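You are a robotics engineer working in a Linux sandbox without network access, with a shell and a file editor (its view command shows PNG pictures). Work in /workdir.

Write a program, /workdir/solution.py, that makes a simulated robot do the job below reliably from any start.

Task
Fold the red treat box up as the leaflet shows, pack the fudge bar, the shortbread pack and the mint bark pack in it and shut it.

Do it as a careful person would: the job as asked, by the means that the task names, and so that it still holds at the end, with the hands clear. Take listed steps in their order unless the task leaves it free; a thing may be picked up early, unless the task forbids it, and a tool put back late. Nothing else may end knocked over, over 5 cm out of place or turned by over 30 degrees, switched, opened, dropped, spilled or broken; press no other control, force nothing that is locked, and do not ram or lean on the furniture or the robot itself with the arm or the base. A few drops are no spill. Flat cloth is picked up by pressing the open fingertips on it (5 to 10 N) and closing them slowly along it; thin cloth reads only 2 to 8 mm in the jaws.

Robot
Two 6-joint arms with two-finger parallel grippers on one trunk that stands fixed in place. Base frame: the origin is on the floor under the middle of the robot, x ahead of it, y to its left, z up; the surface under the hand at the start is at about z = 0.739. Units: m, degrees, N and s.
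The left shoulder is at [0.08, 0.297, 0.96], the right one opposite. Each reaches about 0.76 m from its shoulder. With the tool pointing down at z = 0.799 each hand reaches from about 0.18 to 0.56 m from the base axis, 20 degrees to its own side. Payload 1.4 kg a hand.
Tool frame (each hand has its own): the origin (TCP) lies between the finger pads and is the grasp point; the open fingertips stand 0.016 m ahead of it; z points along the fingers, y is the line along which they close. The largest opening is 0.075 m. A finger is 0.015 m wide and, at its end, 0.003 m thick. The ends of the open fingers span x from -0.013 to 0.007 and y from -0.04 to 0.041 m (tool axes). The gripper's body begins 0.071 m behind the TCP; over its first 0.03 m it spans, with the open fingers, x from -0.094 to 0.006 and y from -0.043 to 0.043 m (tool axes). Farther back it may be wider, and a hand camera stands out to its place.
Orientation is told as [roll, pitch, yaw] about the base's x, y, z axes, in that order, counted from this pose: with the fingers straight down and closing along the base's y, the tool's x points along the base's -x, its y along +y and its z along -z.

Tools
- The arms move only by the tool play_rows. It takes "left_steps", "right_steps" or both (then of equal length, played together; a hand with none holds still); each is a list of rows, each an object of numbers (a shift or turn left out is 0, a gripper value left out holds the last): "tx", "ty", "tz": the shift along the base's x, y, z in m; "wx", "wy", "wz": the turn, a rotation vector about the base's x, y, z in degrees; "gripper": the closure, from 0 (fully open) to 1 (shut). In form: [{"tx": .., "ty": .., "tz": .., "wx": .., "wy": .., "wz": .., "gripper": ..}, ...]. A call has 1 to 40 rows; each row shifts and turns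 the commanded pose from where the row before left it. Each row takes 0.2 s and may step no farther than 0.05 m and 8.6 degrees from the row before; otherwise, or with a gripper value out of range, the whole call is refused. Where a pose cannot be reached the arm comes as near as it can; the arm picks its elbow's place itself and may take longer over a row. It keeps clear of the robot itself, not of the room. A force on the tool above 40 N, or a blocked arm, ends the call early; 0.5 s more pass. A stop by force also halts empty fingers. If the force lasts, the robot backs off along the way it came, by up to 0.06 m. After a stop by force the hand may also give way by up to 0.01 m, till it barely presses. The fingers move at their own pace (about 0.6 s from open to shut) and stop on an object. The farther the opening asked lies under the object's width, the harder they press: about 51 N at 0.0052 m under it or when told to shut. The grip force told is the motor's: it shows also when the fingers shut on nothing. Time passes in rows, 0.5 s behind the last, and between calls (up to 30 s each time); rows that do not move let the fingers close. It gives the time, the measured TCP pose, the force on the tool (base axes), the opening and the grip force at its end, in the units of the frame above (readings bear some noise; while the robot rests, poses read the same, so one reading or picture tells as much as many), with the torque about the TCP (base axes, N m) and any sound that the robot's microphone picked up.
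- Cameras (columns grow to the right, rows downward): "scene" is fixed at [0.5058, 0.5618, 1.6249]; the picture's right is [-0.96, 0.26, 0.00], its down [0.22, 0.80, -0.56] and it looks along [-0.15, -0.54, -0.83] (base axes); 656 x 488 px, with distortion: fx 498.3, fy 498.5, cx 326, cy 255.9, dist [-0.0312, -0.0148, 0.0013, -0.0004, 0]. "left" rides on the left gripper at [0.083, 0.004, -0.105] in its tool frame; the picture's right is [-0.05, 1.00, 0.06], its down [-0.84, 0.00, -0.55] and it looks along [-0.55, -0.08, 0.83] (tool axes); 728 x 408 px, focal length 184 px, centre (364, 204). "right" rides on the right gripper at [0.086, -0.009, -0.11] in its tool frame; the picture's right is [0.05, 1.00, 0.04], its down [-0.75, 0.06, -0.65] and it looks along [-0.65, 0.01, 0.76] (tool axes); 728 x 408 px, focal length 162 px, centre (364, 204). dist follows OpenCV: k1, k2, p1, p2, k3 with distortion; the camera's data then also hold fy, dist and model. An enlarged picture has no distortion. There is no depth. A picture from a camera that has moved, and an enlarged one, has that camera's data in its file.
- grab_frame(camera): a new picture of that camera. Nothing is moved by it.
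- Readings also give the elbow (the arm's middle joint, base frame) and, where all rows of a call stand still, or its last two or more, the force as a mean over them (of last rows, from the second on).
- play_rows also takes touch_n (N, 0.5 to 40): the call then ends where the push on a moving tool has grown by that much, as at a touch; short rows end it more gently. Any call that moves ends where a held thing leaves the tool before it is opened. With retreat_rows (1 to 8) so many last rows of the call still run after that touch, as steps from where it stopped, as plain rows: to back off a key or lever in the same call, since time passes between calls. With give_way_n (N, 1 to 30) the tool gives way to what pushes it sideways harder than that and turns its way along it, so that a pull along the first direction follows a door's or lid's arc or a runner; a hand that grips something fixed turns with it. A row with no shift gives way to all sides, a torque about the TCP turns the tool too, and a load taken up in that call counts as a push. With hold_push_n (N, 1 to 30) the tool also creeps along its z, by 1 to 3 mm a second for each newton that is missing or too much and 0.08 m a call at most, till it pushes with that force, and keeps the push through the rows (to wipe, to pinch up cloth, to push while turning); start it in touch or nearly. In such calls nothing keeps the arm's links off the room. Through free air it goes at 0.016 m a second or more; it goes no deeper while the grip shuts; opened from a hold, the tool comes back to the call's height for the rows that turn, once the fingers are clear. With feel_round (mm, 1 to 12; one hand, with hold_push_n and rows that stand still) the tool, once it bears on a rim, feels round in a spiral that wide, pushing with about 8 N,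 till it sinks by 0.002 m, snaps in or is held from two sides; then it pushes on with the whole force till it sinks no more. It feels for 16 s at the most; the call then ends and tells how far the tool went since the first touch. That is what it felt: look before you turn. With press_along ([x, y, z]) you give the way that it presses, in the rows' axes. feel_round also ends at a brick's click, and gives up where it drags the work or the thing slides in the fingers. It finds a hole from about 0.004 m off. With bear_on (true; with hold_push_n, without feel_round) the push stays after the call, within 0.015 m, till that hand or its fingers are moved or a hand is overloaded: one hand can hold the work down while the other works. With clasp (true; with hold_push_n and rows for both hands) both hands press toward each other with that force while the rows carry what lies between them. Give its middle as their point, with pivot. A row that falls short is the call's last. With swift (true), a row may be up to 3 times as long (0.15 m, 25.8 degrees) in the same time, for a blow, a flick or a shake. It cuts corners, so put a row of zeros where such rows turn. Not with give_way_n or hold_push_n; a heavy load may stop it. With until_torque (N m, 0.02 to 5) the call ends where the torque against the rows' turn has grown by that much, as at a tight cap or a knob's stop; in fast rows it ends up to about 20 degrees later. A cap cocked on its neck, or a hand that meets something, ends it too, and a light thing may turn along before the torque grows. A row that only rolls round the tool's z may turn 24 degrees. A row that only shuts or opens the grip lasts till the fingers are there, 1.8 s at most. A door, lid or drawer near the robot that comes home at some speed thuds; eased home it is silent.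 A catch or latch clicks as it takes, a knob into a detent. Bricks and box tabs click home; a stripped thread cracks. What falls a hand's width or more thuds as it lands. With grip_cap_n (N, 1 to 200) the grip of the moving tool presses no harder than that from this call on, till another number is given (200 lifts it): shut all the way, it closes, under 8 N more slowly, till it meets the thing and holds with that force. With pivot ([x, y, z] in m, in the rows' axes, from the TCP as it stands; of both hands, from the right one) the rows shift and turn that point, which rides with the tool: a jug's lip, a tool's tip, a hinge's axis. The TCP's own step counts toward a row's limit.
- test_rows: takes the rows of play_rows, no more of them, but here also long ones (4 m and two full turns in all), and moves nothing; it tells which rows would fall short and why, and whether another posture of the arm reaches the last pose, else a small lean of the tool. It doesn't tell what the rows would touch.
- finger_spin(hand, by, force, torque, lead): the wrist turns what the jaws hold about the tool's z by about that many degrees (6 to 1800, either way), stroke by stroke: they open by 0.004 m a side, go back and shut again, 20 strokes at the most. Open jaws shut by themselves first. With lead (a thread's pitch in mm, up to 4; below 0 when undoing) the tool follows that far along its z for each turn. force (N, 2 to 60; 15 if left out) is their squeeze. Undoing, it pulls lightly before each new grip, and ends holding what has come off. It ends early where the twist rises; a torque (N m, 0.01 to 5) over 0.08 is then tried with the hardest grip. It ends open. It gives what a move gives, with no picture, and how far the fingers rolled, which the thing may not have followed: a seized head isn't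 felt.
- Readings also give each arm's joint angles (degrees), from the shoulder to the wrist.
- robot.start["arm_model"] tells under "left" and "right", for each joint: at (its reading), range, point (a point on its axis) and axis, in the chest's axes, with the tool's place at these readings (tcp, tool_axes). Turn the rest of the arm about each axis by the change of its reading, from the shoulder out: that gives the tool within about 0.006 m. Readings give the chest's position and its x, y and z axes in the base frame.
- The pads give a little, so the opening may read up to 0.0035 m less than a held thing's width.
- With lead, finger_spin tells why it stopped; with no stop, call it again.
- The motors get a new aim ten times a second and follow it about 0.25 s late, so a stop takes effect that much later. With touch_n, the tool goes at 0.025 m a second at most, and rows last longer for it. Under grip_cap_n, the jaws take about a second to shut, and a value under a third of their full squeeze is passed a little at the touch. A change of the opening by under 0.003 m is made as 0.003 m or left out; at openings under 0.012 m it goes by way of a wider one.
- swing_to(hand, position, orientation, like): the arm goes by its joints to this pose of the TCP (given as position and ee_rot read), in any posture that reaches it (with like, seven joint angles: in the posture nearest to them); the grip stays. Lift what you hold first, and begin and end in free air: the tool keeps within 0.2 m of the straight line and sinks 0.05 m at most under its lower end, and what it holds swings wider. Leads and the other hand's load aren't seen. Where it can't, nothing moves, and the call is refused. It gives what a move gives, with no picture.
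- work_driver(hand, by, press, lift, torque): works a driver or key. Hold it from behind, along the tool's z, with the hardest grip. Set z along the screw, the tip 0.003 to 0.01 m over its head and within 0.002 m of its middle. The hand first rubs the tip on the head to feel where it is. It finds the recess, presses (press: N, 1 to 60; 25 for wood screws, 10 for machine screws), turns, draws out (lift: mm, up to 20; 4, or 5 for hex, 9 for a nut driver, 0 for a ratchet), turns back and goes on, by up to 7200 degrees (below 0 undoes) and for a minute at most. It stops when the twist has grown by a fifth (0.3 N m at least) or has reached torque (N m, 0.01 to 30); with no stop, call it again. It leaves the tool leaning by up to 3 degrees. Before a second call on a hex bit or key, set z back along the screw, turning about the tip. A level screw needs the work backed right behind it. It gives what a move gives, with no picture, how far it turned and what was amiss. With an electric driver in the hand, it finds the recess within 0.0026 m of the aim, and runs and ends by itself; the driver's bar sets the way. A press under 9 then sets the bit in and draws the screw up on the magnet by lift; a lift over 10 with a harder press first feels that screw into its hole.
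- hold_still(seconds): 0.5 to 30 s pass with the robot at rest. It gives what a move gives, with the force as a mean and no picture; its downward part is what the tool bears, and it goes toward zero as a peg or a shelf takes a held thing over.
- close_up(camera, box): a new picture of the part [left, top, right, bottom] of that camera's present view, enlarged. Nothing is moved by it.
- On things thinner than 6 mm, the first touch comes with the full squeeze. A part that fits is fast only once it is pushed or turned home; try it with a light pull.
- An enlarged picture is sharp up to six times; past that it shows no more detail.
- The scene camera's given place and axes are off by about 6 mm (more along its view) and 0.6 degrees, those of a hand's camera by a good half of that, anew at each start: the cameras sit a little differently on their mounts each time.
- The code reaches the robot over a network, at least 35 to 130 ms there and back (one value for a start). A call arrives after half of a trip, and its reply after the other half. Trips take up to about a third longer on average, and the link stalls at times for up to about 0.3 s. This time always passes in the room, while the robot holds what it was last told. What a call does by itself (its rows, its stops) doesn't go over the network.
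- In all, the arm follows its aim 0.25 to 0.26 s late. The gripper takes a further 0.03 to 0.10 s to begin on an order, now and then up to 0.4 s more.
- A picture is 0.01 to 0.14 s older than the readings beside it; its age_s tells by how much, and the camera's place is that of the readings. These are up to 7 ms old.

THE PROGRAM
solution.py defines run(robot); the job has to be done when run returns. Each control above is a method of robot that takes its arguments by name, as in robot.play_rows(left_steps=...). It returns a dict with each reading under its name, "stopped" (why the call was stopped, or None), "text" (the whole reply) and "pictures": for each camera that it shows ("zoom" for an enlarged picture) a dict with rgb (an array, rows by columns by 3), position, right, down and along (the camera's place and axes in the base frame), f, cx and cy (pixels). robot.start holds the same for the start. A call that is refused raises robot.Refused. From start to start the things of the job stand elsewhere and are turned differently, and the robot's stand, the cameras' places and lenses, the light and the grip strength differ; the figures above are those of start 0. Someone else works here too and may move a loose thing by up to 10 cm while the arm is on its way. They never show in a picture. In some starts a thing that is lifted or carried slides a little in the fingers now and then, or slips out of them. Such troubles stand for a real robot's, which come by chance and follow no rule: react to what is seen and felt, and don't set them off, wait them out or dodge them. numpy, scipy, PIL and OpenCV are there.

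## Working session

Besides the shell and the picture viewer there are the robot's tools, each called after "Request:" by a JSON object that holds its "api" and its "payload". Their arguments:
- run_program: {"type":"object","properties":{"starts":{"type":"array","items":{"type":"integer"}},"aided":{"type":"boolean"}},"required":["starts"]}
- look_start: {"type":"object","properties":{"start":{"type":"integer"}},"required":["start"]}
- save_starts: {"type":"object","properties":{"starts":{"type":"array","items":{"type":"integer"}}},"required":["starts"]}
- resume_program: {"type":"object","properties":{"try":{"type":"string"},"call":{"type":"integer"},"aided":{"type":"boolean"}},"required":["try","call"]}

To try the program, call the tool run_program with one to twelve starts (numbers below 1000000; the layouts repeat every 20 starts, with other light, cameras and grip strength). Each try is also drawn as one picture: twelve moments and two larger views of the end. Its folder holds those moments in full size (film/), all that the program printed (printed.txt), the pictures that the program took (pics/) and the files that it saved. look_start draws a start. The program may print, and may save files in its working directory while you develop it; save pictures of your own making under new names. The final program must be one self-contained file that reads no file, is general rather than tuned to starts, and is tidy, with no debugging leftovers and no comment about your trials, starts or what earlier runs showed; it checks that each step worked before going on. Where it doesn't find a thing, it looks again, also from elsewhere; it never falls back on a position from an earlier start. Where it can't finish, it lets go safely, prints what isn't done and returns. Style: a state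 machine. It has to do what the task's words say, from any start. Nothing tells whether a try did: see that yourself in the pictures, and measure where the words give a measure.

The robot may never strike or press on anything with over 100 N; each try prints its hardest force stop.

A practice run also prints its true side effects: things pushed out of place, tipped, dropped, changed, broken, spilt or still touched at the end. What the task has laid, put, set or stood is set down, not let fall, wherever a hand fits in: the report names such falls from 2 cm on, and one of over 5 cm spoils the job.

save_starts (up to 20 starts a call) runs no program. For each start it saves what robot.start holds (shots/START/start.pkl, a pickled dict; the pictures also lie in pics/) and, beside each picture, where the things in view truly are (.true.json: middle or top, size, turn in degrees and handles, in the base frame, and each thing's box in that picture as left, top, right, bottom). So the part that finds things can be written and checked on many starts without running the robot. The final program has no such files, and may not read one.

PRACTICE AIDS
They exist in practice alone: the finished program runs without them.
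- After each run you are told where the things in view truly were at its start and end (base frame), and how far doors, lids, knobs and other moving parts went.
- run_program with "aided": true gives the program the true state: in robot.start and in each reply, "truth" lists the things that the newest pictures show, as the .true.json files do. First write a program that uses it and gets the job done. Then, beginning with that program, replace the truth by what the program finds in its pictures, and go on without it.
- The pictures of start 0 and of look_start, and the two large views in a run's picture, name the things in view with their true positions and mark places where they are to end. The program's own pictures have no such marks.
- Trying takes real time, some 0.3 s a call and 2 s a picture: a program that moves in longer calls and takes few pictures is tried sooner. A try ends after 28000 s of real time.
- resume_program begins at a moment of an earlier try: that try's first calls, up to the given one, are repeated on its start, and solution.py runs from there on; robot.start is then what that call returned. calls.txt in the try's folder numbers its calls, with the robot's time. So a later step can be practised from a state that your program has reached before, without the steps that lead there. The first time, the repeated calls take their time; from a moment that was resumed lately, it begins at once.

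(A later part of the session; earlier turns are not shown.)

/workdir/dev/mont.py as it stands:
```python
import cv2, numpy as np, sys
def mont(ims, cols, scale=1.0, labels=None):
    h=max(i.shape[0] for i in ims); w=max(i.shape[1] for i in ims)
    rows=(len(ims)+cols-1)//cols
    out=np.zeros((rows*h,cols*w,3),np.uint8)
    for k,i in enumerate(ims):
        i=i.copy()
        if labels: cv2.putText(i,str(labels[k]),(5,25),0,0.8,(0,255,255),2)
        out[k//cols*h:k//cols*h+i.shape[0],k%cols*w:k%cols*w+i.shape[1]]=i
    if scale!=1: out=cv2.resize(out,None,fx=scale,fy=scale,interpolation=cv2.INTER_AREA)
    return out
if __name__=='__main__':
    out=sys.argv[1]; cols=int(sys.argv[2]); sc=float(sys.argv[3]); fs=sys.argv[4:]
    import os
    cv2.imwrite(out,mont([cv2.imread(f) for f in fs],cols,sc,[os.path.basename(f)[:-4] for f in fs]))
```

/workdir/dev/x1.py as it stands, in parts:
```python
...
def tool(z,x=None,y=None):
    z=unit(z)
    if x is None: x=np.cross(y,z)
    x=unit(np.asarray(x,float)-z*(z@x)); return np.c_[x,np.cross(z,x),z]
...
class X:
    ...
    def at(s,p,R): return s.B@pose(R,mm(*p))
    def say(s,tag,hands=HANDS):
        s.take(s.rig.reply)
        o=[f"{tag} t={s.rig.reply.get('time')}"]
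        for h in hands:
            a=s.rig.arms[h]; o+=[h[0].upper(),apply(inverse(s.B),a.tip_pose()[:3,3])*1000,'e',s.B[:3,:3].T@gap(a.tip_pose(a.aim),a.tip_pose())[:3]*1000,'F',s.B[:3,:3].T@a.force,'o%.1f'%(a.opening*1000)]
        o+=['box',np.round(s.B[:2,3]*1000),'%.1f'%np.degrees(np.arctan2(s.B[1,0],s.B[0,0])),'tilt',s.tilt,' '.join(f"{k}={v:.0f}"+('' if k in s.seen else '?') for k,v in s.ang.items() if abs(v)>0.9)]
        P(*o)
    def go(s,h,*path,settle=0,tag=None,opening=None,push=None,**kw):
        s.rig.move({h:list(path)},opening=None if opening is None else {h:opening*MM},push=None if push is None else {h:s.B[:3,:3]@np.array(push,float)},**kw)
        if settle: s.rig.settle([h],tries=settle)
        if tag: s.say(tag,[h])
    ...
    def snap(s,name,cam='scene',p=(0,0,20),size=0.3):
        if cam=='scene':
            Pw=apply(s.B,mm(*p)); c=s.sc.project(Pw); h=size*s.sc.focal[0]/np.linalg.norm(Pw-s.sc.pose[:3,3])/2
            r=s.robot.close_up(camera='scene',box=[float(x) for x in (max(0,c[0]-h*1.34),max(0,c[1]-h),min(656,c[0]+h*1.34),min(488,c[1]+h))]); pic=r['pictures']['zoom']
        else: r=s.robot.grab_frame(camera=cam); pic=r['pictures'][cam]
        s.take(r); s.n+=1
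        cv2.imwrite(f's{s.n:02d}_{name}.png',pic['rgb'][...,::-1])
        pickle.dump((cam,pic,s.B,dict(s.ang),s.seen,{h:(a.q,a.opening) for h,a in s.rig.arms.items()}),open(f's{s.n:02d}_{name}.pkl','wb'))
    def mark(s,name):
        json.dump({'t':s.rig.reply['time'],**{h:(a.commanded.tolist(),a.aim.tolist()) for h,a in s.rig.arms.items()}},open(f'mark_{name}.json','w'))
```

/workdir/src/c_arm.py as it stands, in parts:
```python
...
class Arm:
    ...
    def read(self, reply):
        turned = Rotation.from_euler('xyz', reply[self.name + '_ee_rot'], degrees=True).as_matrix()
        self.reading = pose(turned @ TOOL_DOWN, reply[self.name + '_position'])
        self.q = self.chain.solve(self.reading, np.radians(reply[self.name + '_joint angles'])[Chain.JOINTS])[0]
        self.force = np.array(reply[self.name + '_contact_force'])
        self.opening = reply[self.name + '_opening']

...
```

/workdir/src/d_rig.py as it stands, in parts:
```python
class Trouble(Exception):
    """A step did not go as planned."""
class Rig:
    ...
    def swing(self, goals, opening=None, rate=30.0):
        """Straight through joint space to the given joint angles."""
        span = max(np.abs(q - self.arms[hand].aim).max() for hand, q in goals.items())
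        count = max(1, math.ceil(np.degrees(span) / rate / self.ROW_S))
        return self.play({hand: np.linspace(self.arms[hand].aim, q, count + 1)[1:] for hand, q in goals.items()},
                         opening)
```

```bash
cd /workdir && cat src/a_kin.py src/b_box.py
```

```text
import math

import cv2
import numpy as np
from scipy.spatial.transform import Rotation

MM = 0.001
UP = np.array([0.0, 0.0, 1.0])
TOOL_DOWN = np.diag([-1.0, 1.0, -1.0])


def unit(v):
    v = np.asarray(v, float)
    return v / np.linalg.norm(v)


def rotvec_matrix(w):
    return cv2.Rodrigues(np.asarray(w, float))[0]


def matrix_rotvec(R):
    return Rotation.from_matrix(R).as_rotvec()


def turn(axis, degrees):
    return rotvec_matrix(unit(axis) * math.radians(degrees))


def pose(R=None, p=None):
    T = np.eye(4)
    if R is not None:
        T[:3, :3] = R
    if p is not None:
        T[:3, 3] = p
    return T


def inverse(T):
    return pose(T[:3, :3].T, -T[:3, :3].T @ T[:3, 3])


def apply(T, points):
    return np.asarray(points, float) @ T[:3, :3].T + T[:3, 3]


def about(point, axis, degrees):
    R = turn(axis, degrees)
    return pose(R, np.asarray(point, float) - R @ point)


def blend(A, B, s):
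    w = matrix_rotvec(B[:3, :3] @ A[:3, :3].T)
    return pose(rotvec_matrix(w * s) @ A[:3, :3], A[:3, 3] + s * (B[:3, 3] - A[:3, 3]))


def gap(A, B):
    """Shift and rotation vector (radians) that lead from pose A to pose B."""
    return np.r_[B[:3, 3] - A[:3, 3], matrix_rotvec(B[:3, :3] @ A[:3, :3].T)]


class Chain:
    """Kinematics of one arm; joint angles in radians."""
    JOINTS = [0, 1, 3, 4, 5, 6]

    def __init__(self, model, chest):
        j = self.JOINTS
        self.at = np.radians(model['at'])[j]
        self.low, self.high = np.radians(model['range'])[j].T
        self.points = apply(chest, np.array(model['point'])[j])
        self.axes = np.array([unit(chest[:3, :3] @ model['axis'][i]) for i in j])
        axes = Rotation.from_matrix(np.array(model['tool_axes']).T).as_matrix()
        self.tool = chest @ pose(axes, model['tcp'])

    def frames(self, q):
        T = np.eye(4)
        points, axes = np.empty((6, 3)), np.empty((6, 3))
        for i in range(6):
            points[i] = T[:3, :3] @ self.points[i] + T[:3, 3]
            axes[i] = T[:3, :3] @ self.axes[i]
            R = rotvec_matrix(self.axes[i] * (q[i] - self.at[i]))
            T = T @ pose(R, self.points[i] - R @ self.points[i])
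        return T @ self.tool, points, axes

    def forward(self, q):
        return self.frames(q)[0]

    def jacobian(self, q):
        T, points, axes = self.frames(q)
        return T, np.vstack([np.cross(axes, T[:3, 3] - points).T, axes.T])

    def solve(self, target, q):
        q = np.array(q, float)
        weight = np.array([1, 1, 1, 0.2, 0.2, 0.2])
        for _ in range(40):
            T, J = self.jacobian(q)
            error = gap(T, target) * weight
            if np.linalg.norm(error) < 2e-5:
                break
            J = J * weight[:, None]
            step = J.T @ np.linalg.solve(J @ J.T + 1e-4 * np.eye(6), error)
            q = np.clip(q + step / max(1.0, np.abs(step).max() / 0.5), self.low, self.high)
        return q, np.linalg.norm(error)


# The blank in its own frame, in mm: u across, v from the front wall to the lid, w up.
HALF_CARD = 1.5


def mirrored(outline):
    return [(-u, v) for u, v in reversed(outline)]


def symmetric(half):
    return half + mirrored(half)


def build_panels():
    """name: (parent, a point on the crease, the crease's axis, anticlockwise outline)"""
    east, west = (1, 0, 0), (-1, 0, 0)
    panels = {
        'base': (None, None, None, symmetric([(86.5, -91.6), (86.5, 91.6)])),
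        'front': ('base', (0, -91.6), west, symmetric([(88, -140.5), (88, -96), (86.5, -91.6)])),
        'top': ('front', (0, -140.5), west, symmetric([(84.5, -147.5), (84.5, -140.5)])),
        'inner': ('top', (0, -147.5), west, symmetric(
            [(29.5, -194.2), (33, -197.2), (63.5, -197.2), (67, -194.2), (81, -194.2), (84.5, -147.5)])),
        'back': ('base', (0, 91.6), east, symmetric([(86.5, 91.6), (86.5, 140.7)])),
        'lid': ('back', (0, 140.7), east, symmetric([(82.2, 140.7), (82.2, 313.8)])),
        'flap': ('lid', (0, 313.8), east, symmetric([(77, 313.8), (65.5, 354)])),
    }
    right = {
        'side': ('base', (86.5, 0), (0, -1, 0),
                 [(86.5, -88.3), (135.6, -88.3), (135.6, 88.3), (86.5, 88.3)]),
        'front ear': ('side', (0, -88.3), west,
                      [(90, -147.2), (123.8, -147.2), (133.7, -127.7), (133.7, -88.3), (90, -88.3)]),
        'back ear': ('side', (0, 88.3), east,
                     [(90, 88.3), (133.7, 88.3), (133.7, 124.8), (123.8, 144.3), (90, 144.3)]),
        'wing': ('lid', (82.2, 0), (0, -1, 0),
                 [(82.2, 147), (90, 149), (98, 153.7), (106.5, 163), (115, 176), (122.8, 191.5),
                  (122.8, 290.5), (82.2, 306.5)]),
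    }
    for name, (parent, (u, v), axis, outline) in right.items():
        panels[name + '+'] = (parent + '+' * (parent == 'side'), (u, v), axis, outline)
        panels[name + '-'] = (parent + '-' * (parent == 'side'), (-u, v), (axis[0], -axis[1], 0),
                              mirrored(outline))
    return panels


PANELS = build_panels()


def panel_poses(angles):
    """Pose of each panel in the box frame (m) for the given crease angles (degrees)."""
    poses = {}
    for name, (parent, point, axis, _) in PANELS.items():
        poses[name] = np.eye(4) if parent is None else \
            poses[parent] @ about(np.r_[point, 0] * MM, axis, angles.get(name, 0.0))
    return poses


def build_rim(spacing=4.0):
    """Points along the cut edges: panel names, places (m) and outward normals."""
    outlines = {name: np.array(panel[3], np.float32) for name, panel in PANELS.items()}
    names, points, normals = [], [], []
    for name, outline in outlines.items():
        for a, b in zip(outline, np.roll(outline, -1, axis=0)):
            length = np.linalg.norm(b - a)
            normal = np.array([b[1] - a[1], a[0] - b[0]]) / length
            count = int(length / spacing)
            for s in (np.arange(count) + 0.5) / max(count, 1):
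                p = a + s * (b - a)
                beyond = [tuple(map(float, p + d * normal)) for d in (1.0, 5.0)]
                if all(cv2.pointPolygonTest(o, x, False) < 0 for o in outlines.values() for x in beyond):
                    names.append(name)
                    points.append(np.r_[p, 0] * MM)
                    normals.append(np.r_[normal, 0])
    return np.array(names), np.array(points), np.array(normals)


RIM_PANEL, RIM_POINT, RIM_NORMAL = build_rim()


class View:
    """A picture with its camera; the pose has x right, y down and z along the view."""

    def __init__(self, picture, camera_pose=None):
        self.rgb = picture['rgb']
        axes = np.array([picture['right'], picture['down'], picture['along']]).T
        self.told = pose(Rotation.from_matrix(axes).as_matrix(), picture['position'])
        self.pose = self.told.copy() if camera_pose is None else camera_pose
        self.focal = np.array([picture['f'], picture.get('fy', picture['f'])])
        self.centre = np.array([picture['cx'], picture['cy']]) - 0.5
        self.dist = np.array(picture.get('dist', np.zeros(5)), float)
        self.size = np.array(self.rgb.shape[1::-1])

    def project(self, points, camera_pose=None):
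        T = self.pose if camera_pose is None else camera_pose
        local = (np.asarray(points, float) - T[:3, 3]) @ T[:3, :3]
        xy = local[..., :2] / np.maximum(local[..., 2:], 1e-4)
        if self.dist.any():
            k1, k2, p1, p2, k3 = self.dist
            x, y = xy[..., 0], xy[..., 1]
            r2 = np.minimum(x * x + y * y, 1.2)
            radial = 1 + r2 * (k1 + r2 * (k2 + r2 * k3))
            xy = np.stack([x * radial + 2 * p1 * x * y + p2 * (r2 + 2 * x * x),
                           y * radial + p1 * (r2 + 2 * y * y) + 2 * p2 * x * y], axis=-1)
        return xy * self.focal + self.centre

    def inside(self, pixels, margin=2):
        return ((pixels >= margin) & (pixels <= self.size - 1 - margin)).all(axis=-1)


def sample(image, pixels):
    pixels = np.clip(pixels, -1e4, 1e4).astype(np.float32)
    return cv2.remap(image, pixels[..., 0], pixels[..., 1], cv2.INTER_LINEAR, borderMode=cv2.BORDER_REPLICATE)
```

```bash
cd /workdir && cat src/c_arm.py src/d_rig.py dev/x1.py dev/e4.py dev/mk.py dev/show.sh dev/L.py
```

```text
HANDS = ('left', 'right')
TIP = 0.016
FULL_OPENING = 0.075


class Arm:
    """One arm: its readings, its commanded pose and the errors that lie between them and the truth.

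    Poses that the rest of the program deals in are true poses of the fingertip frame, which is the
    tool frame moved to the end of the fingers."""
    # Base shift and tilt, joint offsets, sag per N m, camera shift and tilt, posture-bound rest.
    ERROR_MEAN = np.r_[np.zeros(12), np.radians([0, 0.03, 0.06, 0.6, 0.6, 0.6]), np.zeros(12)]
    ERROR_SPREAD = np.r_[[0.006] * 3, np.radians([0.8, 1.0, 0.3]), np.radians([1, 1.2, 1.2, 1.5, 2, 1.5]),
                         np.radians([0.001, 0.05, 0.08, 0.2, 0.4, 0.4]), [0.004, 0.003, 0.008],
                         np.radians([0.4] * 3), [0.0009] * 3, np.radians([0.2] * 3)]
    FRICTION_LAG = np.radians([0.33, 0.28, 0.28, 0.75, 0.65, 0.6])
    LAG_PER_NM = np.radians([0, 0.09, 0.08, 0, 0, 0])

    def __init__(self, name, start):
        self.name = name
        self.chain = Chain(start['arm_model'][name], pose(None, start['chest position']))
        self.errors = self.ERROR_MEAN.copy()
        self.lag_bias = np.radians([0, 0, -0.35, 0.1, 0, 0])
        self.lead = np.zeros(6)
        self.read(start)
        self.commanded = self.reading.copy()
        self.aim = self.q.copy()
        self.mount = inverse(self.reading) @ View(start['pictures'][name]).told

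    def read(self, reply):
        turned = Rotation.from_euler('xyz', reply[self.name + '_ee_rot'], degrees=True).as_matrix()
        self.reading = pose(turned @ TOOL_DOWN, reply[self.name + '_position'])
        self.q = self.chain.solve(self.reading, np.radians(reply[self.name + '_joint angles'])[Chain.JOINTS])[0]
        self.force = np.array(reply[self.name + '_contact_force'])
        self.opening = reply[self.name + '_opening']

    def gravity_torque(self, q):
        T, p, axes = self.chain.frames(q)
        centres = np.array([p[0], (p[1] + p[2]) / 2, (p[2] + p[3]) / 2, 0.3 * p[3] + 0.7 * p[4], p[5],
                            apply(T, [-0.04, 0, -0.075])])
        weights = 9.81 * np.array([0, 1.47, 0.98, 0.47, 0.40, 0.6])
        load = np.cumsum(weights[::-1])[::-1]
        lever = np.cumsum((centres * weights[:, None])[::-1], axis=0)[::-1] - p * load[:, None]
        return lever[:, 0] * axes[:, 1] - lever[:, 1] * axes[:, 0]

    def lag(self, q):
        return self.FRICTION_LAG + self.LAG_PER_NM * np.abs(self.gravity_torque(q))

    def wrist_pose(self, q, errors=None):
        e = self.errors if errors is None else errors
        bent = self.chain.forward(q + e[6:12] + e[12:18] * self.gravity_torque(q))
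        shoulder = self.chain.points[0]
        tilt = rotvec_matrix(e[3:6])
        return pose(tilt, shoulder - tilt @ shoulder + e[:3]) @ bent @ pose(rotvec_matrix(e[27:30]), e[24:27])

    def camera_pose(self, errors=None):
        e = self.errors if errors is None else errors
        shifted = pose(rotvec_matrix(e[21:24]) @ self.mount[:3, :3], self.mount[:3, 3] + e[18:21])
        return self.wrist_pose(self.q, e) @ shifted

    def tip_pose(self, q=None):
        return self.wrist_pose(self.q if q is None else q) @ pose(None, [0, 0, TIP])

    def joints_for(self, target, q):
        """Joint readings at which the fingertips are truly at the target, or None."""
        for _ in range(2):
            q, miss = self.chain.solve(target @ inverse(self.tip_pose(q)) @ self.chain.forward(q), q)
        return q if miss < 2e-4 else None


class Trouble(Exception):
    """A step did not go as planned."""


class Rig:
    """Moves both arms along fingertip paths, making up for their errors and their friction."""
    ROW_S = 0.2
    STIFFNESS = np.array([80.0, 80.0, 80.0, 40.0, 10.0, 10.0])

    def __init__(self, robot):
        self.robot = robot
        self.arms = {hand: Arm(hand, robot.start) for hand in HANDS}
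        self.reply = robot.start

    def move(self, paths, speed=0.12, spin=35.0, opening=None, push=None, rest=0, **options):
        """paths: for each hand the poses to pass; the hands reach their n-th poses together."""
        legs = max(len(path) for path in paths.values())
        poses = {hand: [self.arms[hand].tip_pose(self.arms[hand].aim)] for hand in paths}
        for leg in range(legs):
            ends = {hand: (poses[hand][-1], path[min(leg, len(path) - 1)]) for hand, path in paths.items()}
            gaps = np.array([gap(*pair) for pair in ends.values()])
            seconds = max(np.linalg.norm(gaps[:, :3], axis=1).max() / speed,
                          np.degrees(np.linalg.norm(gaps[:, 3:], axis=1).max()) / spin)
            count = max(1, math.ceil(seconds / self.ROW_S - 0.05))
            for hand, (A, B) in ends.items():
                poses[hand] += [blend(A, B, (i + 1) / count) for i in range(count)]
        tracks = {}
        for hand in paths:
            track = [self.arms[hand].aim]
            for T in poses[hand][1:]:
                track.append(self.arms[hand].joints_for(T, track[-1]))
                if track[-1] is None:
                    raise Trouble(f'the {hand} hand cannot reach {np.round(T[:3, 3], 3)}')
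            tracks[hand] = track[1:]
        return self.play(tracks, opening, push, rest, **options)

    def play(self, tracks, opening=None, push=None, rest=0, leads=None, **options):
        """tracks: for each hand the joint angles to pass, one set a row."""
        commands = {}
        for hand, track in tracks.items():
            arm = self.arms[hand]
            track = np.array([arm.aim] + list(track))
            heading = np.tanh(np.diff(track, axis=0) / np.radians(0.08))
            commands[hand] = [arm.commanded]
            for q, sign in zip(track[1:], heading):
                lead = arm.lead = arm.lag_bias + arm.lag(q) * sign if leads is None else leads[hand]
                if push and hand in push:
                    lead = lead + arm.chain.jacobian(q)[1][:3].T @ push[hand] / self.STIFFNESS
                commands[hand].append(arm.chain.forward(np.clip(q + lead, arm.chain.low, arm.chain.high)))
            arm.aim = track[-1]
        rows = {hand: [] for hand in tracks}
        for i in range(min(len(track) for track in tracks.values())):
            steps = {hand: gap(*commands[hand][i:i + 2]) * np.repeat([1, 180 / math.pi], 3) for hand in tracks}
            parts = max(math.ceil(max(np.linalg.norm(s[:3]) / 0.049, np.linalg.norm(s[3:]) / 8.5, 1))
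                        for s in steps.values())
            for hand, step in steps.items():
                row = dict(zip(('tx', 'ty', 'tz', 'wx', 'wy', 'wz'), (step / parts).tolist()))
                if opening and hand in opening:
                    row['gripper'] = 1 - min(opening[hand] / FULL_OPENING, 1.0)
                rows[hand] += [row] * parts
        for hand in tracks:
            rows[hand] += [{'tx': 0.0}] * rest
            self.arms[hand].commanded = commands[hand][-1]
        for first in range(0, len(rows[hand]), 40):
            self.reply = self.robot.play_rows(
                **{hand + '_steps': rows[hand][first:first + 40] for hand in rows}, **options)
            for arm in self.arms.values():
                arm.read(self.reply)
            extra = [l for l in self.reply['text'].split('\n') if not l.startswith(('left_', 'right_', 'time', 'chest')) and 'joints allow' not in l]
            if extra or self.reply['stopped']: print('NOTE', self.reply['stopped'], extra)
        return self.reply

    def settle(self, hands, within=0.0012, tries=4, push=None):
        """Nudges the joints against their friction till the fingertips are where they were sent."""
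        for _ in range(tries):
            leads = {}
            for hand in hands:
                arm = self.arms[hand]
                if np.linalg.norm(gap(arm.tip_pose(), arm.tip_pose(arm.aim))[:3]) > within:
                    error = arm.aim - arm.q
                    sign = np.sign(error) * (np.abs(error) > np.radians([0.07, 0.07, 0.07, 0.12, 0.15, 0.4]))
                    strain = sign * (arm.lead - arm.lag_bias + error)
                    leads[hand] = arm.lag_bias + sign * np.maximum(strain, 0.8 * arm.lag(arm.q))
            if not leads:
                break
            self.play({hand: [self.arms[hand].aim] for hand in leads}, push=push, leads=leads)

    def swing(self, goals, opening=None, rate=30.0):
        """Straight through joint space to the given joint angles."""
        span = max(np.abs(q - self.arms[hand].aim).max() for hand, q in goals.items())
        count = max(1, math.ceil(np.degrees(span) / rate / self.ROW_S))
        return self.play({hand: np.linspace(self.arms[hand].aim, q, count + 1)[1:] for hand, q in goals.items()},
                         opening)

import pickle, json
np.set_printoptions(precision=1, suppress=True, linewidth=200)
OUT=open('out.txt','w')
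def P(*a): print(' '.join(' '.join(str(x).split()) for x in a),file=OUT,flush=True)
TN={'front wall':'front','wall top':'top','inner wall':'inner','back wall':'back','lid':'lid','lid flap':'flap'}
for a_,s_ in (('right','+'),('left','-')):
    TN.update({a_+' side':'side'+s_,a_+' front ear':'front ear'+s_,a_+' back ear':'back ear'+s_,a_+' lid wing':'wing'+s_})
def tool(z,x=None,y=None):
    z=unit(z)
    if x is None: x=np.cross(y,z)
    x=unit(np.asarray(x,float)-z*(z@x)); return np.c_[x,np.cross(z,x),z]
def mm(*a): return np.array(a,float)*MM
class X:
    def __init__(s,robot):
        st=robot.start; s.robot=robot
        if 'arm_model' not in st:
            robot.start=START0; s.rig=Rig(robot); robot.start=st
            r=robot.hold_still(seconds=0.5)
            for h,a in s.rig.arms.items(): a.read(r); a.commanded=np.array(RES[h][0]); a.aim=np.array(RES[h][1])
        else: s.rig=Rig(robot)
        for h in HANDS: s.rig.arms[h].errors=np.array(CAL[h][0])
        s.ang={}; s.B=None; s.sc=View(START0['pictures']['scene']); s.take(st); s.n=0; s.state={}
    def take(s,r):
        T={t['name']:t for t in r.get('truth',[])}; s.seen=[]
        for n,t in T.items():
            if n[14:] in TN: s.ang[TN[n[14:]]]=t['now']; s.seen.append(TN[n[14:]])
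        if 'red treat box' in T:
            t=T['red treat box']; s.B=pose(turn(UP,t['yaw']),t['centre']); s.tilt=t['tilt']
            K={'front wall':(0,-91.6),'back wall':(0,91.6),'left side':(-86.5,0),'right side':(86.5,0)}
            if abs(s.ang.get('back',0))<2: K['lid']=(0,140.7)
            if abs(s.ang.get('back',0))<2 and abs(s.ang.get('lid',0))<2: K.update({'lid flap':(0,313.8),'left lid wing':(-82.1,227.6),'right lid wing':(82.1,227.6)})
            K={k:v for k,v in K.items() if 'red treat box '+k in T}
            if len(K)>=2:
                A=np.array([(0,0)]+list(K.values()))*MM; Bq=np.array([t['centre'][:2]]+[T['red treat box '+k]['pivot'][:2] for k in K])
                a0=A-A.mean(0);b0=Bq-Bq.mean(0); R=turn(UP,np.degrees(np.arctan2((a0[:,0]*b0[:,1]-a0[:,1]*b0[:,0]).sum(),(a0*b0).sum())))
                s.B=pose(R,np.r_[Bq.mean(0)-R[:2,:2]@A.mean(0),0.74])
            s.B[2,3]=0.74; s.z=t['centre'][2]
    def at(s,p,R): return s.B@pose(R,mm(*p))
    def say(s,tag,hands=HANDS):
        s.take(s.rig.reply)
        o=[f"{tag} t={s.rig.reply.get('time')}"]
        for h in hands:
            a=s.rig.arms[h]; o+=[h[0].upper(),apply(inverse(s.B),a.tip_pose()[:3,3])*1000,'e',s.B[:3,:3].T@gap(a.tip_pose(a.aim),a.tip_pose())[:3]*1000,'F',s.B[:3,:3].T@a.force,'o%.1f'%(a.opening*1000)]
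        o+=['box',np.round(s.B[:2,3]*1000),'%.1f'%np.degrees(np.arctan2(s.B[1,0],s.B[0,0])),'tilt',s.tilt,' '.join(f"{k}={v:.0f}"+('' if k in s.seen else '?') for k,v in s.ang.items() if abs(v)>0.9)]
        P(*o)
    def go(s,h,*path,settle=0,tag=None,opening=None,push=None,**kw):
        s.rig.move({h:list(path)},opening=None if opening is None else {h:opening*MM},push=None if push is None else {h:s.B[:3,:3]@np.array(push,float)},**kw)
        if settle: s.rig.settle([h],tries=settle)
        if tag: s.say(tag,[h])
    def swing(s,h,T,opening=None):
        a=s.rig.arms[h]
        for q6 in (0,1.3,-1.3):
            q=a.joints_for(T,np.r_[np.radians([40,30,80,60,90]),q6])
            if q is not None: break
        else: raise Trouble('no IK')
        s.rig.swing({h:q},None if opening is None else {h:opening*MM})
    def snap(s,name,cam='scene',p=(0,0,20),size=0.3):
        if cam=='scene':
            Pw=apply(s.B,mm(*p)); c=s.sc.project(Pw); h=size*s.sc.focal[0]/np.linalg.norm(Pw-s.sc.pose[:3,3])/2
            r=s.robot.close_up(camera='scene',box=[float(x) for x in (max(0,c[0]-h*1.34),max(0,c[1]-h),min(656,c[0]+h*1.34),min(488,c[1]+h))]); pic=r['pictures']['zoom']
        else: r=s.robot.grab_frame(camera=cam); pic=r['pictures'][cam]
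        s.take(r); s.n+=1
        cv2.imwrite(f's{s.n:02d}_{name}.png',pic['rgb'][...,::-1])
        pickle.dump((cam,pic,s.B,dict(s.ang),s.seen,{h:(a.q,a.opening) for h,a in s.rig.arms.items()}),open(f's{s.n:02d}_{name}.pkl','wb'))
    def mark(s,name):
        json.dump({'t':s.rig.reply['time'],**{h:(a.commanded.tolist(),a.aim.tolist()) for h,a in s.rig.arms.items()}},open(f'mark_{name}.json','w'))

def run(robot):
    x=X(robot); x.say('start')
    Rr=tool([0.35,-0.4,-1],y=[0.75,0.66,0]); Rl=tool([-0.45,0,-1],x=[0,-1,0])
    x.swing('right',x.at((60,20,90),Rr),opening=0); x.swing('left',x.at((145,-30,90),Rl),opening=0)
    x.go('right',x.at((60,20,15),Rr),tag='above')
    for i in range(3): x.rig.settle(['right'],tries=1,within=0.0005); x.say('settle',['right'])
    x.go('right',x.at((60,20,4),Rr),speed=0.02,tag='touch')
    x.go('right',x.at((60,20,4),Rr),push=(3,0,-20),tag='press')
    x.go('left',x.at((141,-30,8),Rl),tag='above')
    for i in range(3): x.rig.settle(['left'],tries=1,within=0.0005); x.say('settle',['left'])
    x.go('left',x.at((141,-30,-1),Rl),speed=0.02,push=(0,0,-1),tag='touch')
    x.go('left',x.at((137,-30,-1),Rl),speed=0.01,push=(-4,0,-2),tag='edge')
    x.go('left',x.at((136,-30,-1),Rl),speed=0.01,push=(-10,0,-2),tag='edge')
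    x.snap('touch',p=(130,-30,20),size=0.15); x.snap('touch','left')
    for a in (3,6,9,12):
        x.go('left',x.at((86.5+49*math.cos(a/57.3),-30,-1+50*math.sin(a/57.3)),Rl),speed=0.01,push=(-10,0,0),tag=f'up{a}')
    x.snap('up',p=(130,-30,20),size=0.15); x.snap('up','left')
    x.mark('up')
    x.go('left',x.at((150,-30,10),Rl),speed=0.02,tag='off')
import sys,glob,pickle,json,numpy as np
src=''.join(open(f).read() for f in sorted(glob.glob('/workdir/src/[a-d]*.py')))
st=pickle.load(open('/workdir/shots/1/start.pkl','rb')); st.pop('text')
for p in st['pictures'].values():
    sh=p['rgb'].shape
    for k in list(p): p[k]=p[k].tolist() if isinstance(p[k],np.ndarray) and k!='rgb' else p[k]
    p['rgb']=f'@@np.zeros({sh},np.uint8)@@'
src+=open('/workdir/dev/calvals.py').read()+'START0='+repr(st).replace("'@@",'').replace("@@'",'')+'\n'
if len(sys.argv)>2:
    R=glob.glob(f'/workdir/runs/{sys.argv[2]}*')[0]; m=json.load(open(f'{R}/mark_{sys.argv[3]}.json')); src+='RES='+repr(m)+'\n'
    print(R,[l for l in open(R+'/calls.txt') if abs(float(l.split()[1])-m['t'])<0.11 and 'play' in l])
src+=open('/workdir/dev/x1.py').read()
for e in sys.argv[1].split(','): src+=open(f'/workdir/dev/{e}.py').read()
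open('/workdir/solution.py','w').write(src)
#!/bin/bash
cd /workdir; R=$(ls -d runs/* | tail -1); echo $R; cat $R/out.txt; python3 dev/mont.py dev/a.png ${1:-3} ${2:-0.7} $R/s[0-9]*.png
import sys,glob,pickle,json
sys.path.insert(0,'/workdir/dev')
from mont import mont
for f in sorted(glob.glob('/workdir/src/*.py')): exec(compile(open(f).read(),f,'exec'))
np.set_printoptions(precision=2, suppress=True, linewidth=200)
POSES=pickle.load(open('/workdir/dev/poses.pkl','rb'))
def true_box(k):
    c,a=POSES[k%20]; return pose(turn(UP,np.degrees(a)),c)
```

View /workdir/start0/pics/000_scene.png

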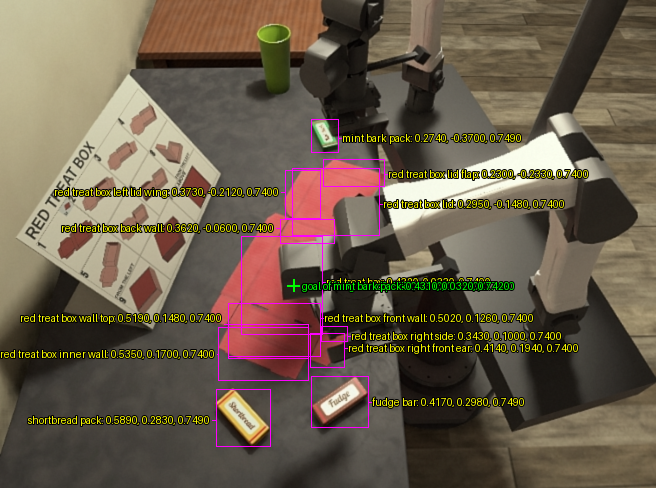

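```bash
cd /workdir && cat dev/e5.py dev/calvals.py; ls runs runs/010_start1; cat runs/010_start1/out.txt; cat runs/010_start1/printed.txt | head -30; ls pics; cat shots/0/pics/*scene*.true.json | head -120
```

```text
def run(robot):
    x=X(robot); np.set_printoptions(precision=2)
    A=x.rig.arms
    for a in A.values(): a.lag=a.lag*0
    q0=np.radians([15,25,85,55,90,0]); x.rig.swing({h:q0 for h in HANDS})
    def ramp(d,n,tag,rest=0):
        b={h:A[h].q.copy() for h in HANDS}
        x.rig.play({h:np.linspace(A[h].aim,A[h].aim+np.radians(d),n+1)[1:] for h in HANDS},rest=rest)
        P(tag,*[np.degrees(A[h].aim-A[h].q) for h in HANDS])
    d=np.array([1,-1,1,1,1,1.])
    for n in (1,3,10,30):
        for sg in (1,-1): ramp(d*6*sg,n,f'{sg} n{n}')
    ramp(d*0,1,'rest',20)
    for i in range(7): ramp(-d*0.12,1,'step')
    ramp(d*1.2,3,'back')
    for i in range(9): ramp(d*0.2,1,'step')
    for q in ([15,45,50,55,70,60],[15,0,120,20,110,-60]):
        x.rig.swing({h:np.radians(q) for h in HANDS})
        for sg in (1,-1): ramp(d*6*sg,15,f'{sg} g={np.round(A["left"].gravity_torque(A["left"].q),1)}')

CAL={'right': ([0.0027050707468603825, 0.0024443716452809774, -0.0022964839681305954, 9.607961957451937e-05, -0.011392607909568322, -1.2814437165673112e-05, -0.00014303189575473716, 0.00011988617495734604, -0.003222008308126136, 0.002586473038222033, 0.010402196284614095, -0.006015067613661668, 1.3753994691192942e-24, 0.00039403105471900015, 0.0023317807424509257, 0.007237146868310777, 0.00928622908257863, 0.011346299226769684, -0.003078709064638091, 0.003929762245690531, 0.000736967174207204, 0.0023867086483263097, -0.0022742258913857165, -0.0017214473578536973, 0.0, 0.0, 0.0, 0.0, 0.0, 0.0], [0.0027286406361381626, -0.003807438821210899, -0.00015718423923578439]), 'left':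 ([0.003663359088836389, 0.001399421688133918, -0.0029613153215414523, -0.0012755140402749211, -0.028407231833233664, 0.000951746993434607, -0.01105970352899055, 0.00790539826666573, -8.718863248845714e-06, 0.0072031194577148565, -0.03597123341123328, 0.022864165375400723, -3.331094341156448e-24, 0.001254534301093289, 0.0009533215260777387, 0.009831585739608654, 0.01328688305748899, 0.009934900555748695, -0.003845088658181111, -0.0034235881779281045, 0.005999854479381063, 0.007983031819020625, 0.0008587886704346675, -0.009005639374854872, 0.0, 0.0, 0.0, 0.0, 0.0, 0.0], [0.0035371512206754897, 0.004002100904007222, -0.006069816478300656])}
runs:
002_start5
003_start3
004_start8
005_start1
006_start1
006_start11
006_start12
006_start18
007_start1
008_start1
009_start1
010_start1

runs/010_start1:
calls.txt
film
film.png
mark_up.json
out.txt
pics
printed.txt
s01_touch.pkl
s01_touch.png
s02_touch.pkl
s02_touch.png
s03_up.pkl
s03_up.png
s04_up.pkl
s04_up.png
solution.py
start t=0.0 L [ 12.1 -138.8 193.7] e [0. 0. 0.] F [ 0.1 -0.2 -0.6] o75.0 R [ 95.6 88. 233.7] e [0. 0. 0.] F [-0.4 0.4 0.7] o75.0 box [365. 37.] -179.1 tilt 0 
above t=7.9 R [62.4 23. 15.1] e [2.4 3. 0.1] F [-0.9 -0.3 2.1] o0.0 box [365. 37.] -179.1 tilt 0 
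settle t=8.7 R [56.4 17.3 15.1] e [-3.6 -2.7 0.1] F [-0.8 0.8 0.6] o0.0 box [365. 37.] -179.1 tilt 0 
settle t=9.6 R [57.4 18.7 15.1] e [-2.6 -1.3 0.1] F [-0.6 -1.1 -0.2] o0.0 box [365. 37.] -179.1 tilt 0 
settle t=10.4 R [60.6 21.5 15. ] e [0.6 1.5 0. ] F [0.3 0.8 0.3] o0.0 box [365. 37.] -179.1 tilt 0 
touch t=11.6 R [57.7 18.7 5.1] e [-2.3 -1.3 1.1] F [-1.1 0.1 3.7] o0.0 box [365. 37.] -179.1 tilt 0 
press t=12.7 R [59. 20.5 2.1] e [-1. 0.5 -1.9] F [-1.3 0.7 18.5] o0.0 box [365. 37.] -179.1 tilt 0 
above t=14.1 L [ 27. -118.2 94.3] e [-114. -88.2 86.3] F [ 0.1 -0.2 1. ] o0.0 box [365. 37.] -179.1 tilt 0 
settle t=16.6 L [ 152.4 -120. 83.1] e [ 11.4 -89.9 75.1] F [-1. 3.7 -0.2] o0.0 box [365. 37.] -179.1 tilt 0 
settle t=17.4 L [ 151. -118.9 76. ] e [ 10. -88.9 68. ] F [-2.6 -1.4 3.6] o0.0 box [365. 37.] -179.1 tilt 0 
settle t=18.2 L [ 150.1 -116.4 75.3] e [ 9.2 -86.4 67.3] F [-1. -0.6 2.9] o0.0 box [365. 37.] -179.1 tilt 0 
touch t=20.3 L [ 58.2 -63.9 297.8] e [-82.7 -34. 298.8] F [ 5.5 -6.1 -5.8] o0.0 box [365. 37.] -179.2 tilt 0 
edge t=21.3 L [ 48.3 -60.7 305.3] e [-88.7 -30.7 306.3] F [ 5.9 -4.6 -7.4] o0.0 box [365. 37.] -179.2 tilt 0 
edge t=22.1 L [ 29.8 -60.5 316.5] e [-106.2 -30.5 317.5] F [ 6. -5.3 -7.2] o0.0 box [365. 37.] -179.2 tilt 0 
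up3 t=23.2 L [ 25.4 -61.8 320. ] e [-110. -31.8 318.3] F [ 5.8 -5.7 -5.7] o0.0 box [365. 37.] -179.2 tilt 0 
up6 t=24.3 L [ 25. -62.5 322. ] e [-110.2 -32.5 317.7] F [ 5.6 -6.4 -7.5] o0.0 box [365. 37.] -179.2 tilt 0 
up9 t=25.4 L [ 24.2 -63.4 322.3] e [-110.7 -33.4 315.4] F [ 2.9 -1.9 -3.5] o0.0 box [365. 37.] -179.2 tilt 0 
up12 t=26.2 L [ 24.2 -63.4 322.4] e [-110.3 -33.4 313. ] F [0.2 1.4 1.3] o0.0 box [365. 37.] -179.2 tilt 0 
off t=28.0 L [ 66.9 -69. 300.8] e [-83.1 -39. 290.8] F [-5.6 4.7 4. ] o0.0 box [365. 37.] -179.2 tilt 0 
NOTE None ['left hand out of reach, approached as far as the arm can: row 4 (row 4: the arm would meet the other arm; short by 0.012 m and 5.0 degrees)']
NOTE None ["left hand out of reach, approached as far as the arm can: row 1 (row 1: the arm would meet the robot's body; short by 0.026 m and 4.0 degrees)"]
NOTE None ["left hand out of reach, approached as far as the arm can: row 1 (row 1: the arm would meet the robot's body; short by 0.043 m and 3.0 degrees)"]
NOTE None ['left hand out of reach, approached as far as the arm can: row 7 (row 7: joint 4 at its end (1 is at the shoulder); short by 0.042 m and 8.0 degrees)']
NOTE None ['left hand out of reach, approached as far as the arm can: row 1 (row 1: joint 4 at its end (1 is at the shoulder); short by 0.007 m and 0.0 degrees)']
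NOTE None ['left hand out of reach, approached as far as the arm can: row 1 (row 1: joint 4 at its end (1 is at the shoulder); short by 0.004 m and 0.0 degrees)']
{"time_s": 0.0, "things": [{"name": "red treat box", "centre": [0.432, 0.033, 0.74], "size": [0.173, 0.183, 0.003], "yaw": 143.0, "tilt": 0, "foot_top_z": [0.739, 0.742], "box": [241, 236, 322, 334]}, {"name": "fudge bar", "centre": [0.417, 0.298, 0.749], "size": [0.098, 0.039, 0.02], "yaw": -160.0, "tilt": 0, "foot_top_z": [0.739, 0.759], "box": [311, 376, 368, 427]}, {"name": "red treat box inside", "top": [0.431, 0.032, 0.742], "size": [0.146, 0.146], "yaw": 143.0}, {"name": "shortbread pack", "centre": [0.589, 0.283, 0.749], "size": [0.1, 0.04, 0.02], "yaw": 120.0, "tilt": 0, "foot_top_z": [0.739, 0.758], "box": [216, 389, 270, 446]}, {"name": "mint bark pack", "centre": [0.274, -0.37, 0.749], "size": [0.1, 0.04, 0.02], "yaw": -85.0, "tilt": 0, "foot_top_z": [0.739, 0.758], "box": [311, 119, 338, 152]}, {"name": "red treat box right front ear", "centre": [0.414, 0.194, 0.74], "handles": [[0.431, 0.209, 0.74]], "moves": "turns", "axis": [0.8, -0.6, 0.0], "pivot": [0.396, 0.171, 0.74], "now": -0.0, "shut_open": [90.0, 0.0], "box": [310, 333, 344, 367]}, {"name": "red treat box right side", "centre": [0.343, 0.1, 0.74], "moves": "turns", "axis": [0.6, 0.8, 0.0], "pivot": [0.363, 0.085, 0.74], "now": 0.0, "shut_open": [90.0, 0.0], "box": [321, 326, 347, 341]}, {"name": "red treat box right lid wing", "centre": [0.212, -0.09, 0.74], "handles": [[0.194, -0.09, 0.74]], "moves": "turns", "axis": [0.6, 0.8, 0.0], "pivot": [0.229, -0.099, 0.74], "now": 0.0, "shut_open": [90.0, 0.0]}, {"name": "red treat box lid", "centre": [0.295, -0.148, 0.74], "moves": "turns", "axis": [-0.8, 0.6, 0.0], "pivot": [0.347, -0.079, 0.74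], "now": 0.0, "shut_open": [90.0, 0.0], "box": [292, 168, 379, 235]}, {"name": "red treat box wall top", "centre": [0.519, 0.148, 0.74], "moves": "turns", "axis": [0.8, -0.6, 0.0], "pivot": [0.517, 0.145, 0.74], "now": -0.0, "shut_open": [90.0, 0.0], "box": [228, 324, 308, 358]}, {"name": "red treat box front wall", "centre": [0.502, 0.126, 0.74], "moves": "turns", "axis": [0.8, -0.6, 0.0], "pivot": [0.487, 0.106, 0.74], "now": -0.0, "shut_open": [90.0, 0.0], "box": [228, 303, 320, 356]}, {"name": "red treat box inner wall", "centre": [0.535, 0.17, 0.74], "handles": [[0.545, 0.183, 0.74]], "moves": "turns", "axis": [0.8, -0.6, 0.0], "pivot": [0.521, 0.151, 0.74], "now": 0.0, "shut_open": [90.0, 0.0], "box": [218, 327, 308, 380]}, {"name": "red treat box right back ear", "centre": [0.273, 0.008, 0.74], "handles": [[0.264, -0.012, 0.74]], "moves": "turns", "axis": [-0.8, 0.6, 0.0], "pivot": [0.289, 0.03, 0.74], "now": 0.0, "shut_open": [90.0, 0.0]}, {"name": "red treat box back wall", "centre": [0.362, -0.06, 0.74], "moves": "turns", "axis": [-0.8, 0.6, 0.0], "pivot": [0.377, -0.04, 0.74], "now": -0.0, "shut_open": [90.0, 0.0], "box": [280, 219, 334, 243]}, {"name": "red treat box lid flap", "centre": [0.23, -0.233, 0.74], "handles": [[0.223, -0.243, 0.74]], "moves": "turns", "axis": [-0.8, 0.6, 0.0], "pivot": [0.243, -0.217, 0.74], "now": 0.0, "shut_open": [90.0, 0.0], "box": [323, 159, 384, 186]}, {"name": "red treat box left lid wing", "centre": [0.373, -0.212, 0.74], "handles": [[0.378, -0.229, 0.74]], "moves": "turns", "axis": [-0.6, -0.8, 0.0], "pivot": [0.36, -0.198, 0.74], "now": 0.0, "shut_open": [90.0, 0.0], "box": [285, 170, 320, 218]}]}
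```

```bash
cd /workdir && python3 - <<'E'
s=open('src/d_rig.py').read()
s=s.replace("""            if extra or self.reply['stopped']: print('NOTE', self.reply['stopped'], extra)
""","""            if extra or self.reply['stopped']: print('NOTE', self.reply['time'], self.reply['stopped'], extra)
            if 'out of reach' in self.reply['text']:
                raise Trouble('a hand fell short of its path')
""")
open('src/d_rig.py','w').write(s)
E
cat > dev/e6.py <<'E'

def run(robot):
    x=X(robot); x.say('start')
    Rr=tool([0,-0.7,-1],x=[1,0,0]); Rl=tool([0,0.15,-1],x=[1,0,0])
    x.swing('right',x.at((-30,35,90),Rr),opening=0); x.swing('left',x.at((-150,-40,60),Rl),opening=0)
    x.go('right',x.at((-30,35,15),Rr))
    x.go('right',x.at((-30,35,3),Rr),speed=0.02)
    x.go('right',x.at((-30,35,3),Rr),push=(-3,0,-20),tag='press')
    x.go('left',x.at((-149,-40,8),Rl))
    x.go('left',x.at((-149,-40,-1),Rl),speed=0.02,push=(0,0,-2),tag='touch')
    x.go('left',x.at((-143,-40,-1),Rl),speed=0.01,push=(4,0,-2),tag='edge')
    x.go('left',x.at((-142.5,-40,-1),Rl),speed=0.01,push=(12,0,-2),tag='edge')
    x.snap('touch',p=(-110,-30,20),size=0.2); x.snap('touch','left')
    for a in (4,8,14,20,28,36,45):
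        c,s=math.cos(a/57.3),math.sin(a/57.3)
        x.go('left',x.at((-93.5-49*c,-40,-1+49*s),Rl),speed=0.02,push=(12*c+2*s,0,-12*s+2*c),tag=f'up{a}')
    x.snap('up',p=(-110,-30,20),size=0.2); x.snap('up','left')
    x.mark('up')
    x.go('left',x.at((-145,-40,38),Rl),speed=0.02,tag='off')
    for i in range(2):
        x.rig.reply=robot.hold_still(seconds=10); x.say('wait',[])
E
python3 dev/mk.py e6
```

```text
(no output)
```

Request:
{"api": "run_program", "payload": {"starts": [1], "aided": true}}

```text
start 1: the program crashed; ended at 3 s after 1 calls; force stops 0; side effects: none; picture: runs/011_start1/film.png
truly, at the start (base frame, m): red treat box middle [0.365, 0.037, 0.74], turned -179.0 degrees; fudge bar middle [0.206, 0.441, 0.749], turned -117.0 degrees; red treat box inside top [0.365, 0.035, 0.742], turned -179.0 degrees; shortbread pack middle [0.525, 0.138, 0.748], turned -92.0 degrees; mint bark pack middle [0.586, -0.322, 0.748], turned 9.0 degrees; red treat box wall top middle [0.363, 0.181, 0.74], turned to -0.0 degrees (shut 90.0, open 0.0); red treat box front wall middle [0.363, 0.153, 0.74], turned to -0.0 degrees (shut 90.0, open 0.0); red treat box inner wall middle [0.362, 0.208, 0.74], turned to 0.0 degrees (shut 90.0, open 0.0); red treat box right front ear middle [0.252, 0.153, 0.74], turned to -0.0 degrees (shut 90.0, open 0.0); red treat box left front ear middle [0.474, 0.156, 0.74], turned to -0.0 degrees (shut 90.0, open 0.0); red treat box right back ear middle [0.255, -0.081, 0.74], turned to 0.0 degrees (shut 90.0, open 0.0); red treat box right side middle [0.253, 0.035, 0.74], turned to 0.0 degrees (shut 90.0, open 0.0); red treat box back wall middle [0.366, -0.08, 0.74], turned to -0.0 degrees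 (shut 90.0, open 0.0); red treat box left side middle [0.476, 0.038, 0.74], turned to 0.0 degrees (shut 90.0, open 0.0); red treat box right lid wing middle [0.267, -0.195, 0.74], turned to 0.0 degrees (shut 90.0, open 0.0); red treat box lid middle [0.368, -0.191, 0.74], turned to 0.0 degrees (shut 90.0, open 0.0)
truly, at the end (base frame, m): red treat box middle [0.365, 0.037, 0.74], turned -179.0 degrees; fudge bar middle [0.206, 0.441, 0.749], turned -117.0 degrees; red treat box inside top [0.365, 0.035, 0.742], turned -179.0 degrees; shortbread pack middle [0.525, 0.138, 0.748], turned -92.0 degrees; mint bark pack middle [0.586, -0.322, 0.748], turned 9.0 degrees; red treat box back wall middle [0.366, -0.08, 0.74], turned to -0.0 degrees (shut 90.0, open 0.0); red treat box left side middle [0.476, 0.038, 0.74], turned to 0.0 degrees (shut 90.0, open 0.0); red treat box left back ear middle [0.477, -0.077, 0.74], turned to 0.0 degrees (shut 90.0, open 0.0); red treat box right side middle [0.253, 0.035, 0.74], turned to 0.0 degrees (shut 90.0, open 0.0); red treat box right back ear middle [0.255, -0.081, 0.74], turned to 0.0 degrees (shut 90.0, open 0.0); red treat box front wall middle [0.363, 0.153, 0.74], turned to -0.0 degrees (shut 90.0, open 0.0); red treat box left front ear middle [0.474, 0.156, 0.74], turned to -0.0 degrees (shut 90.0, open 0.0); red treat box lid middle [0.368, -0.191, 0.74], turned to 0.0 degrees (shut 90.0, open 0.0); red treat box wall top middle [0.363, 0.181, 0.74], turned to -0.0 degrees (shut 90.0, open 0.0); red treat box inner wall middle [0.362, 0.208, 0.74], turned to 0.0 degrees (shut 90.0, open 0.0); red treat box left lid wing middle [0.469, -0.192, 0.74], turned to 0.0 degrees (shut 90.0, open 0.0)
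truly, parts that move: red treat box wall top turns from 90 (shut) to 0 (open) degrees: -0 at the start, -0 to -0 on the way, -0 at the end; red treat box front wall turns from 90 (shut) to 0 (open) degrees: -0 at the start, -0 to -0 on the way, -0 at the end; red treat box inner wall turns from 90 (shut) to 0 (open) degrees: 0 at the start, 0 to 0 on the way, 0 at the end; red treat box right front ear turns from 90 (shut) to 0 (open) degrees: -0 at the start, -0 to -0 on the way, -0 at the end; red treat box left front ear turns from 90 (shut) to 0 (open) degrees: -0 at the start, -0 to -0 on the way, -0 at the end; red treat box right back ear turns from 90 (shut) to 0 (open) degrees: 0 at the start, 0 to 0 on the way, 0 at the end; red treat box right side turns from 90 (shut) to 0 (open) degrees: 0 at the start, 0 to 0 on the way, 0 at the end; red treat box back wall turns from 90 (shut) to 0 (open) degrees: -0 at the start, -0 to -0 on the way, -0 at the end
Traceback (most recent call last):
  File "solution.py", line 456, in run
    x.swing('right',x.at((-30,35,90),Rr),opening=0); x.swing('left',x.at((-150,-40,60),Rl),opening=0)
                                                     ~~~~~~~^^^^^^^^^^^^^^^^^^^^^^^^^^^^^^^^^^^^^^^^^
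  File "solution.py", line 440, in swing
    else: raise Trouble('no IK')
          ^^^^^^^^^^^^^^^^^^^^^^
<run_path>.Trouble: no IK
```

```bash
cd /workdir && dev/show.sh 2 0.8
```

```text
runs/011_start1
start t=0.0 L [ 12.1 -138.8 193.7] e [0. 0. 0.] F [ 0.1 -0.2 -0.6] o75.0 R [ 95.6 88. 233.7] e [0. 0. 0.] F [-0.4 0.4 0.7] o75.0 box [365. 37.] -179.1 tilt 0 [ WARN:0@0.005] global loadsave.cpp:275 findDecoder imread_('runs/011_start1/s[0-9]*.png'): can't open/read file: check file path/integrity
Traceback (most recent call last):
  File "/workdir/dev/mont.py", line 15, in <module>
    cv2.imwrite(out,mont([cv2.imread(f) for f in fs],cols,sc,[os.path.basename(f)[:-4] for f in fs]))
                    ~~~~^^^^^^^^^^^^^^^^^^^^^^^^^^^^^^^^^^^^^^^^^^^^^^^^^^^^^^^^^^^^^^^^^^^^^^^^^^^^
  File "/workdir/dev/mont.py", line 3, in mont
    h=max(i.shape[0] for i in ims); w=max(i.shape[1] for i in ims)
  File "/workdir/dev/mont.py", line 3, in <genexpr>
    h=max(i.shape[0] for i in ims); w=max(i.shape[1] for i in ims)
          ^^^^^^^
AttributeError: 'NoneType' object has no attribute 'shape'
```

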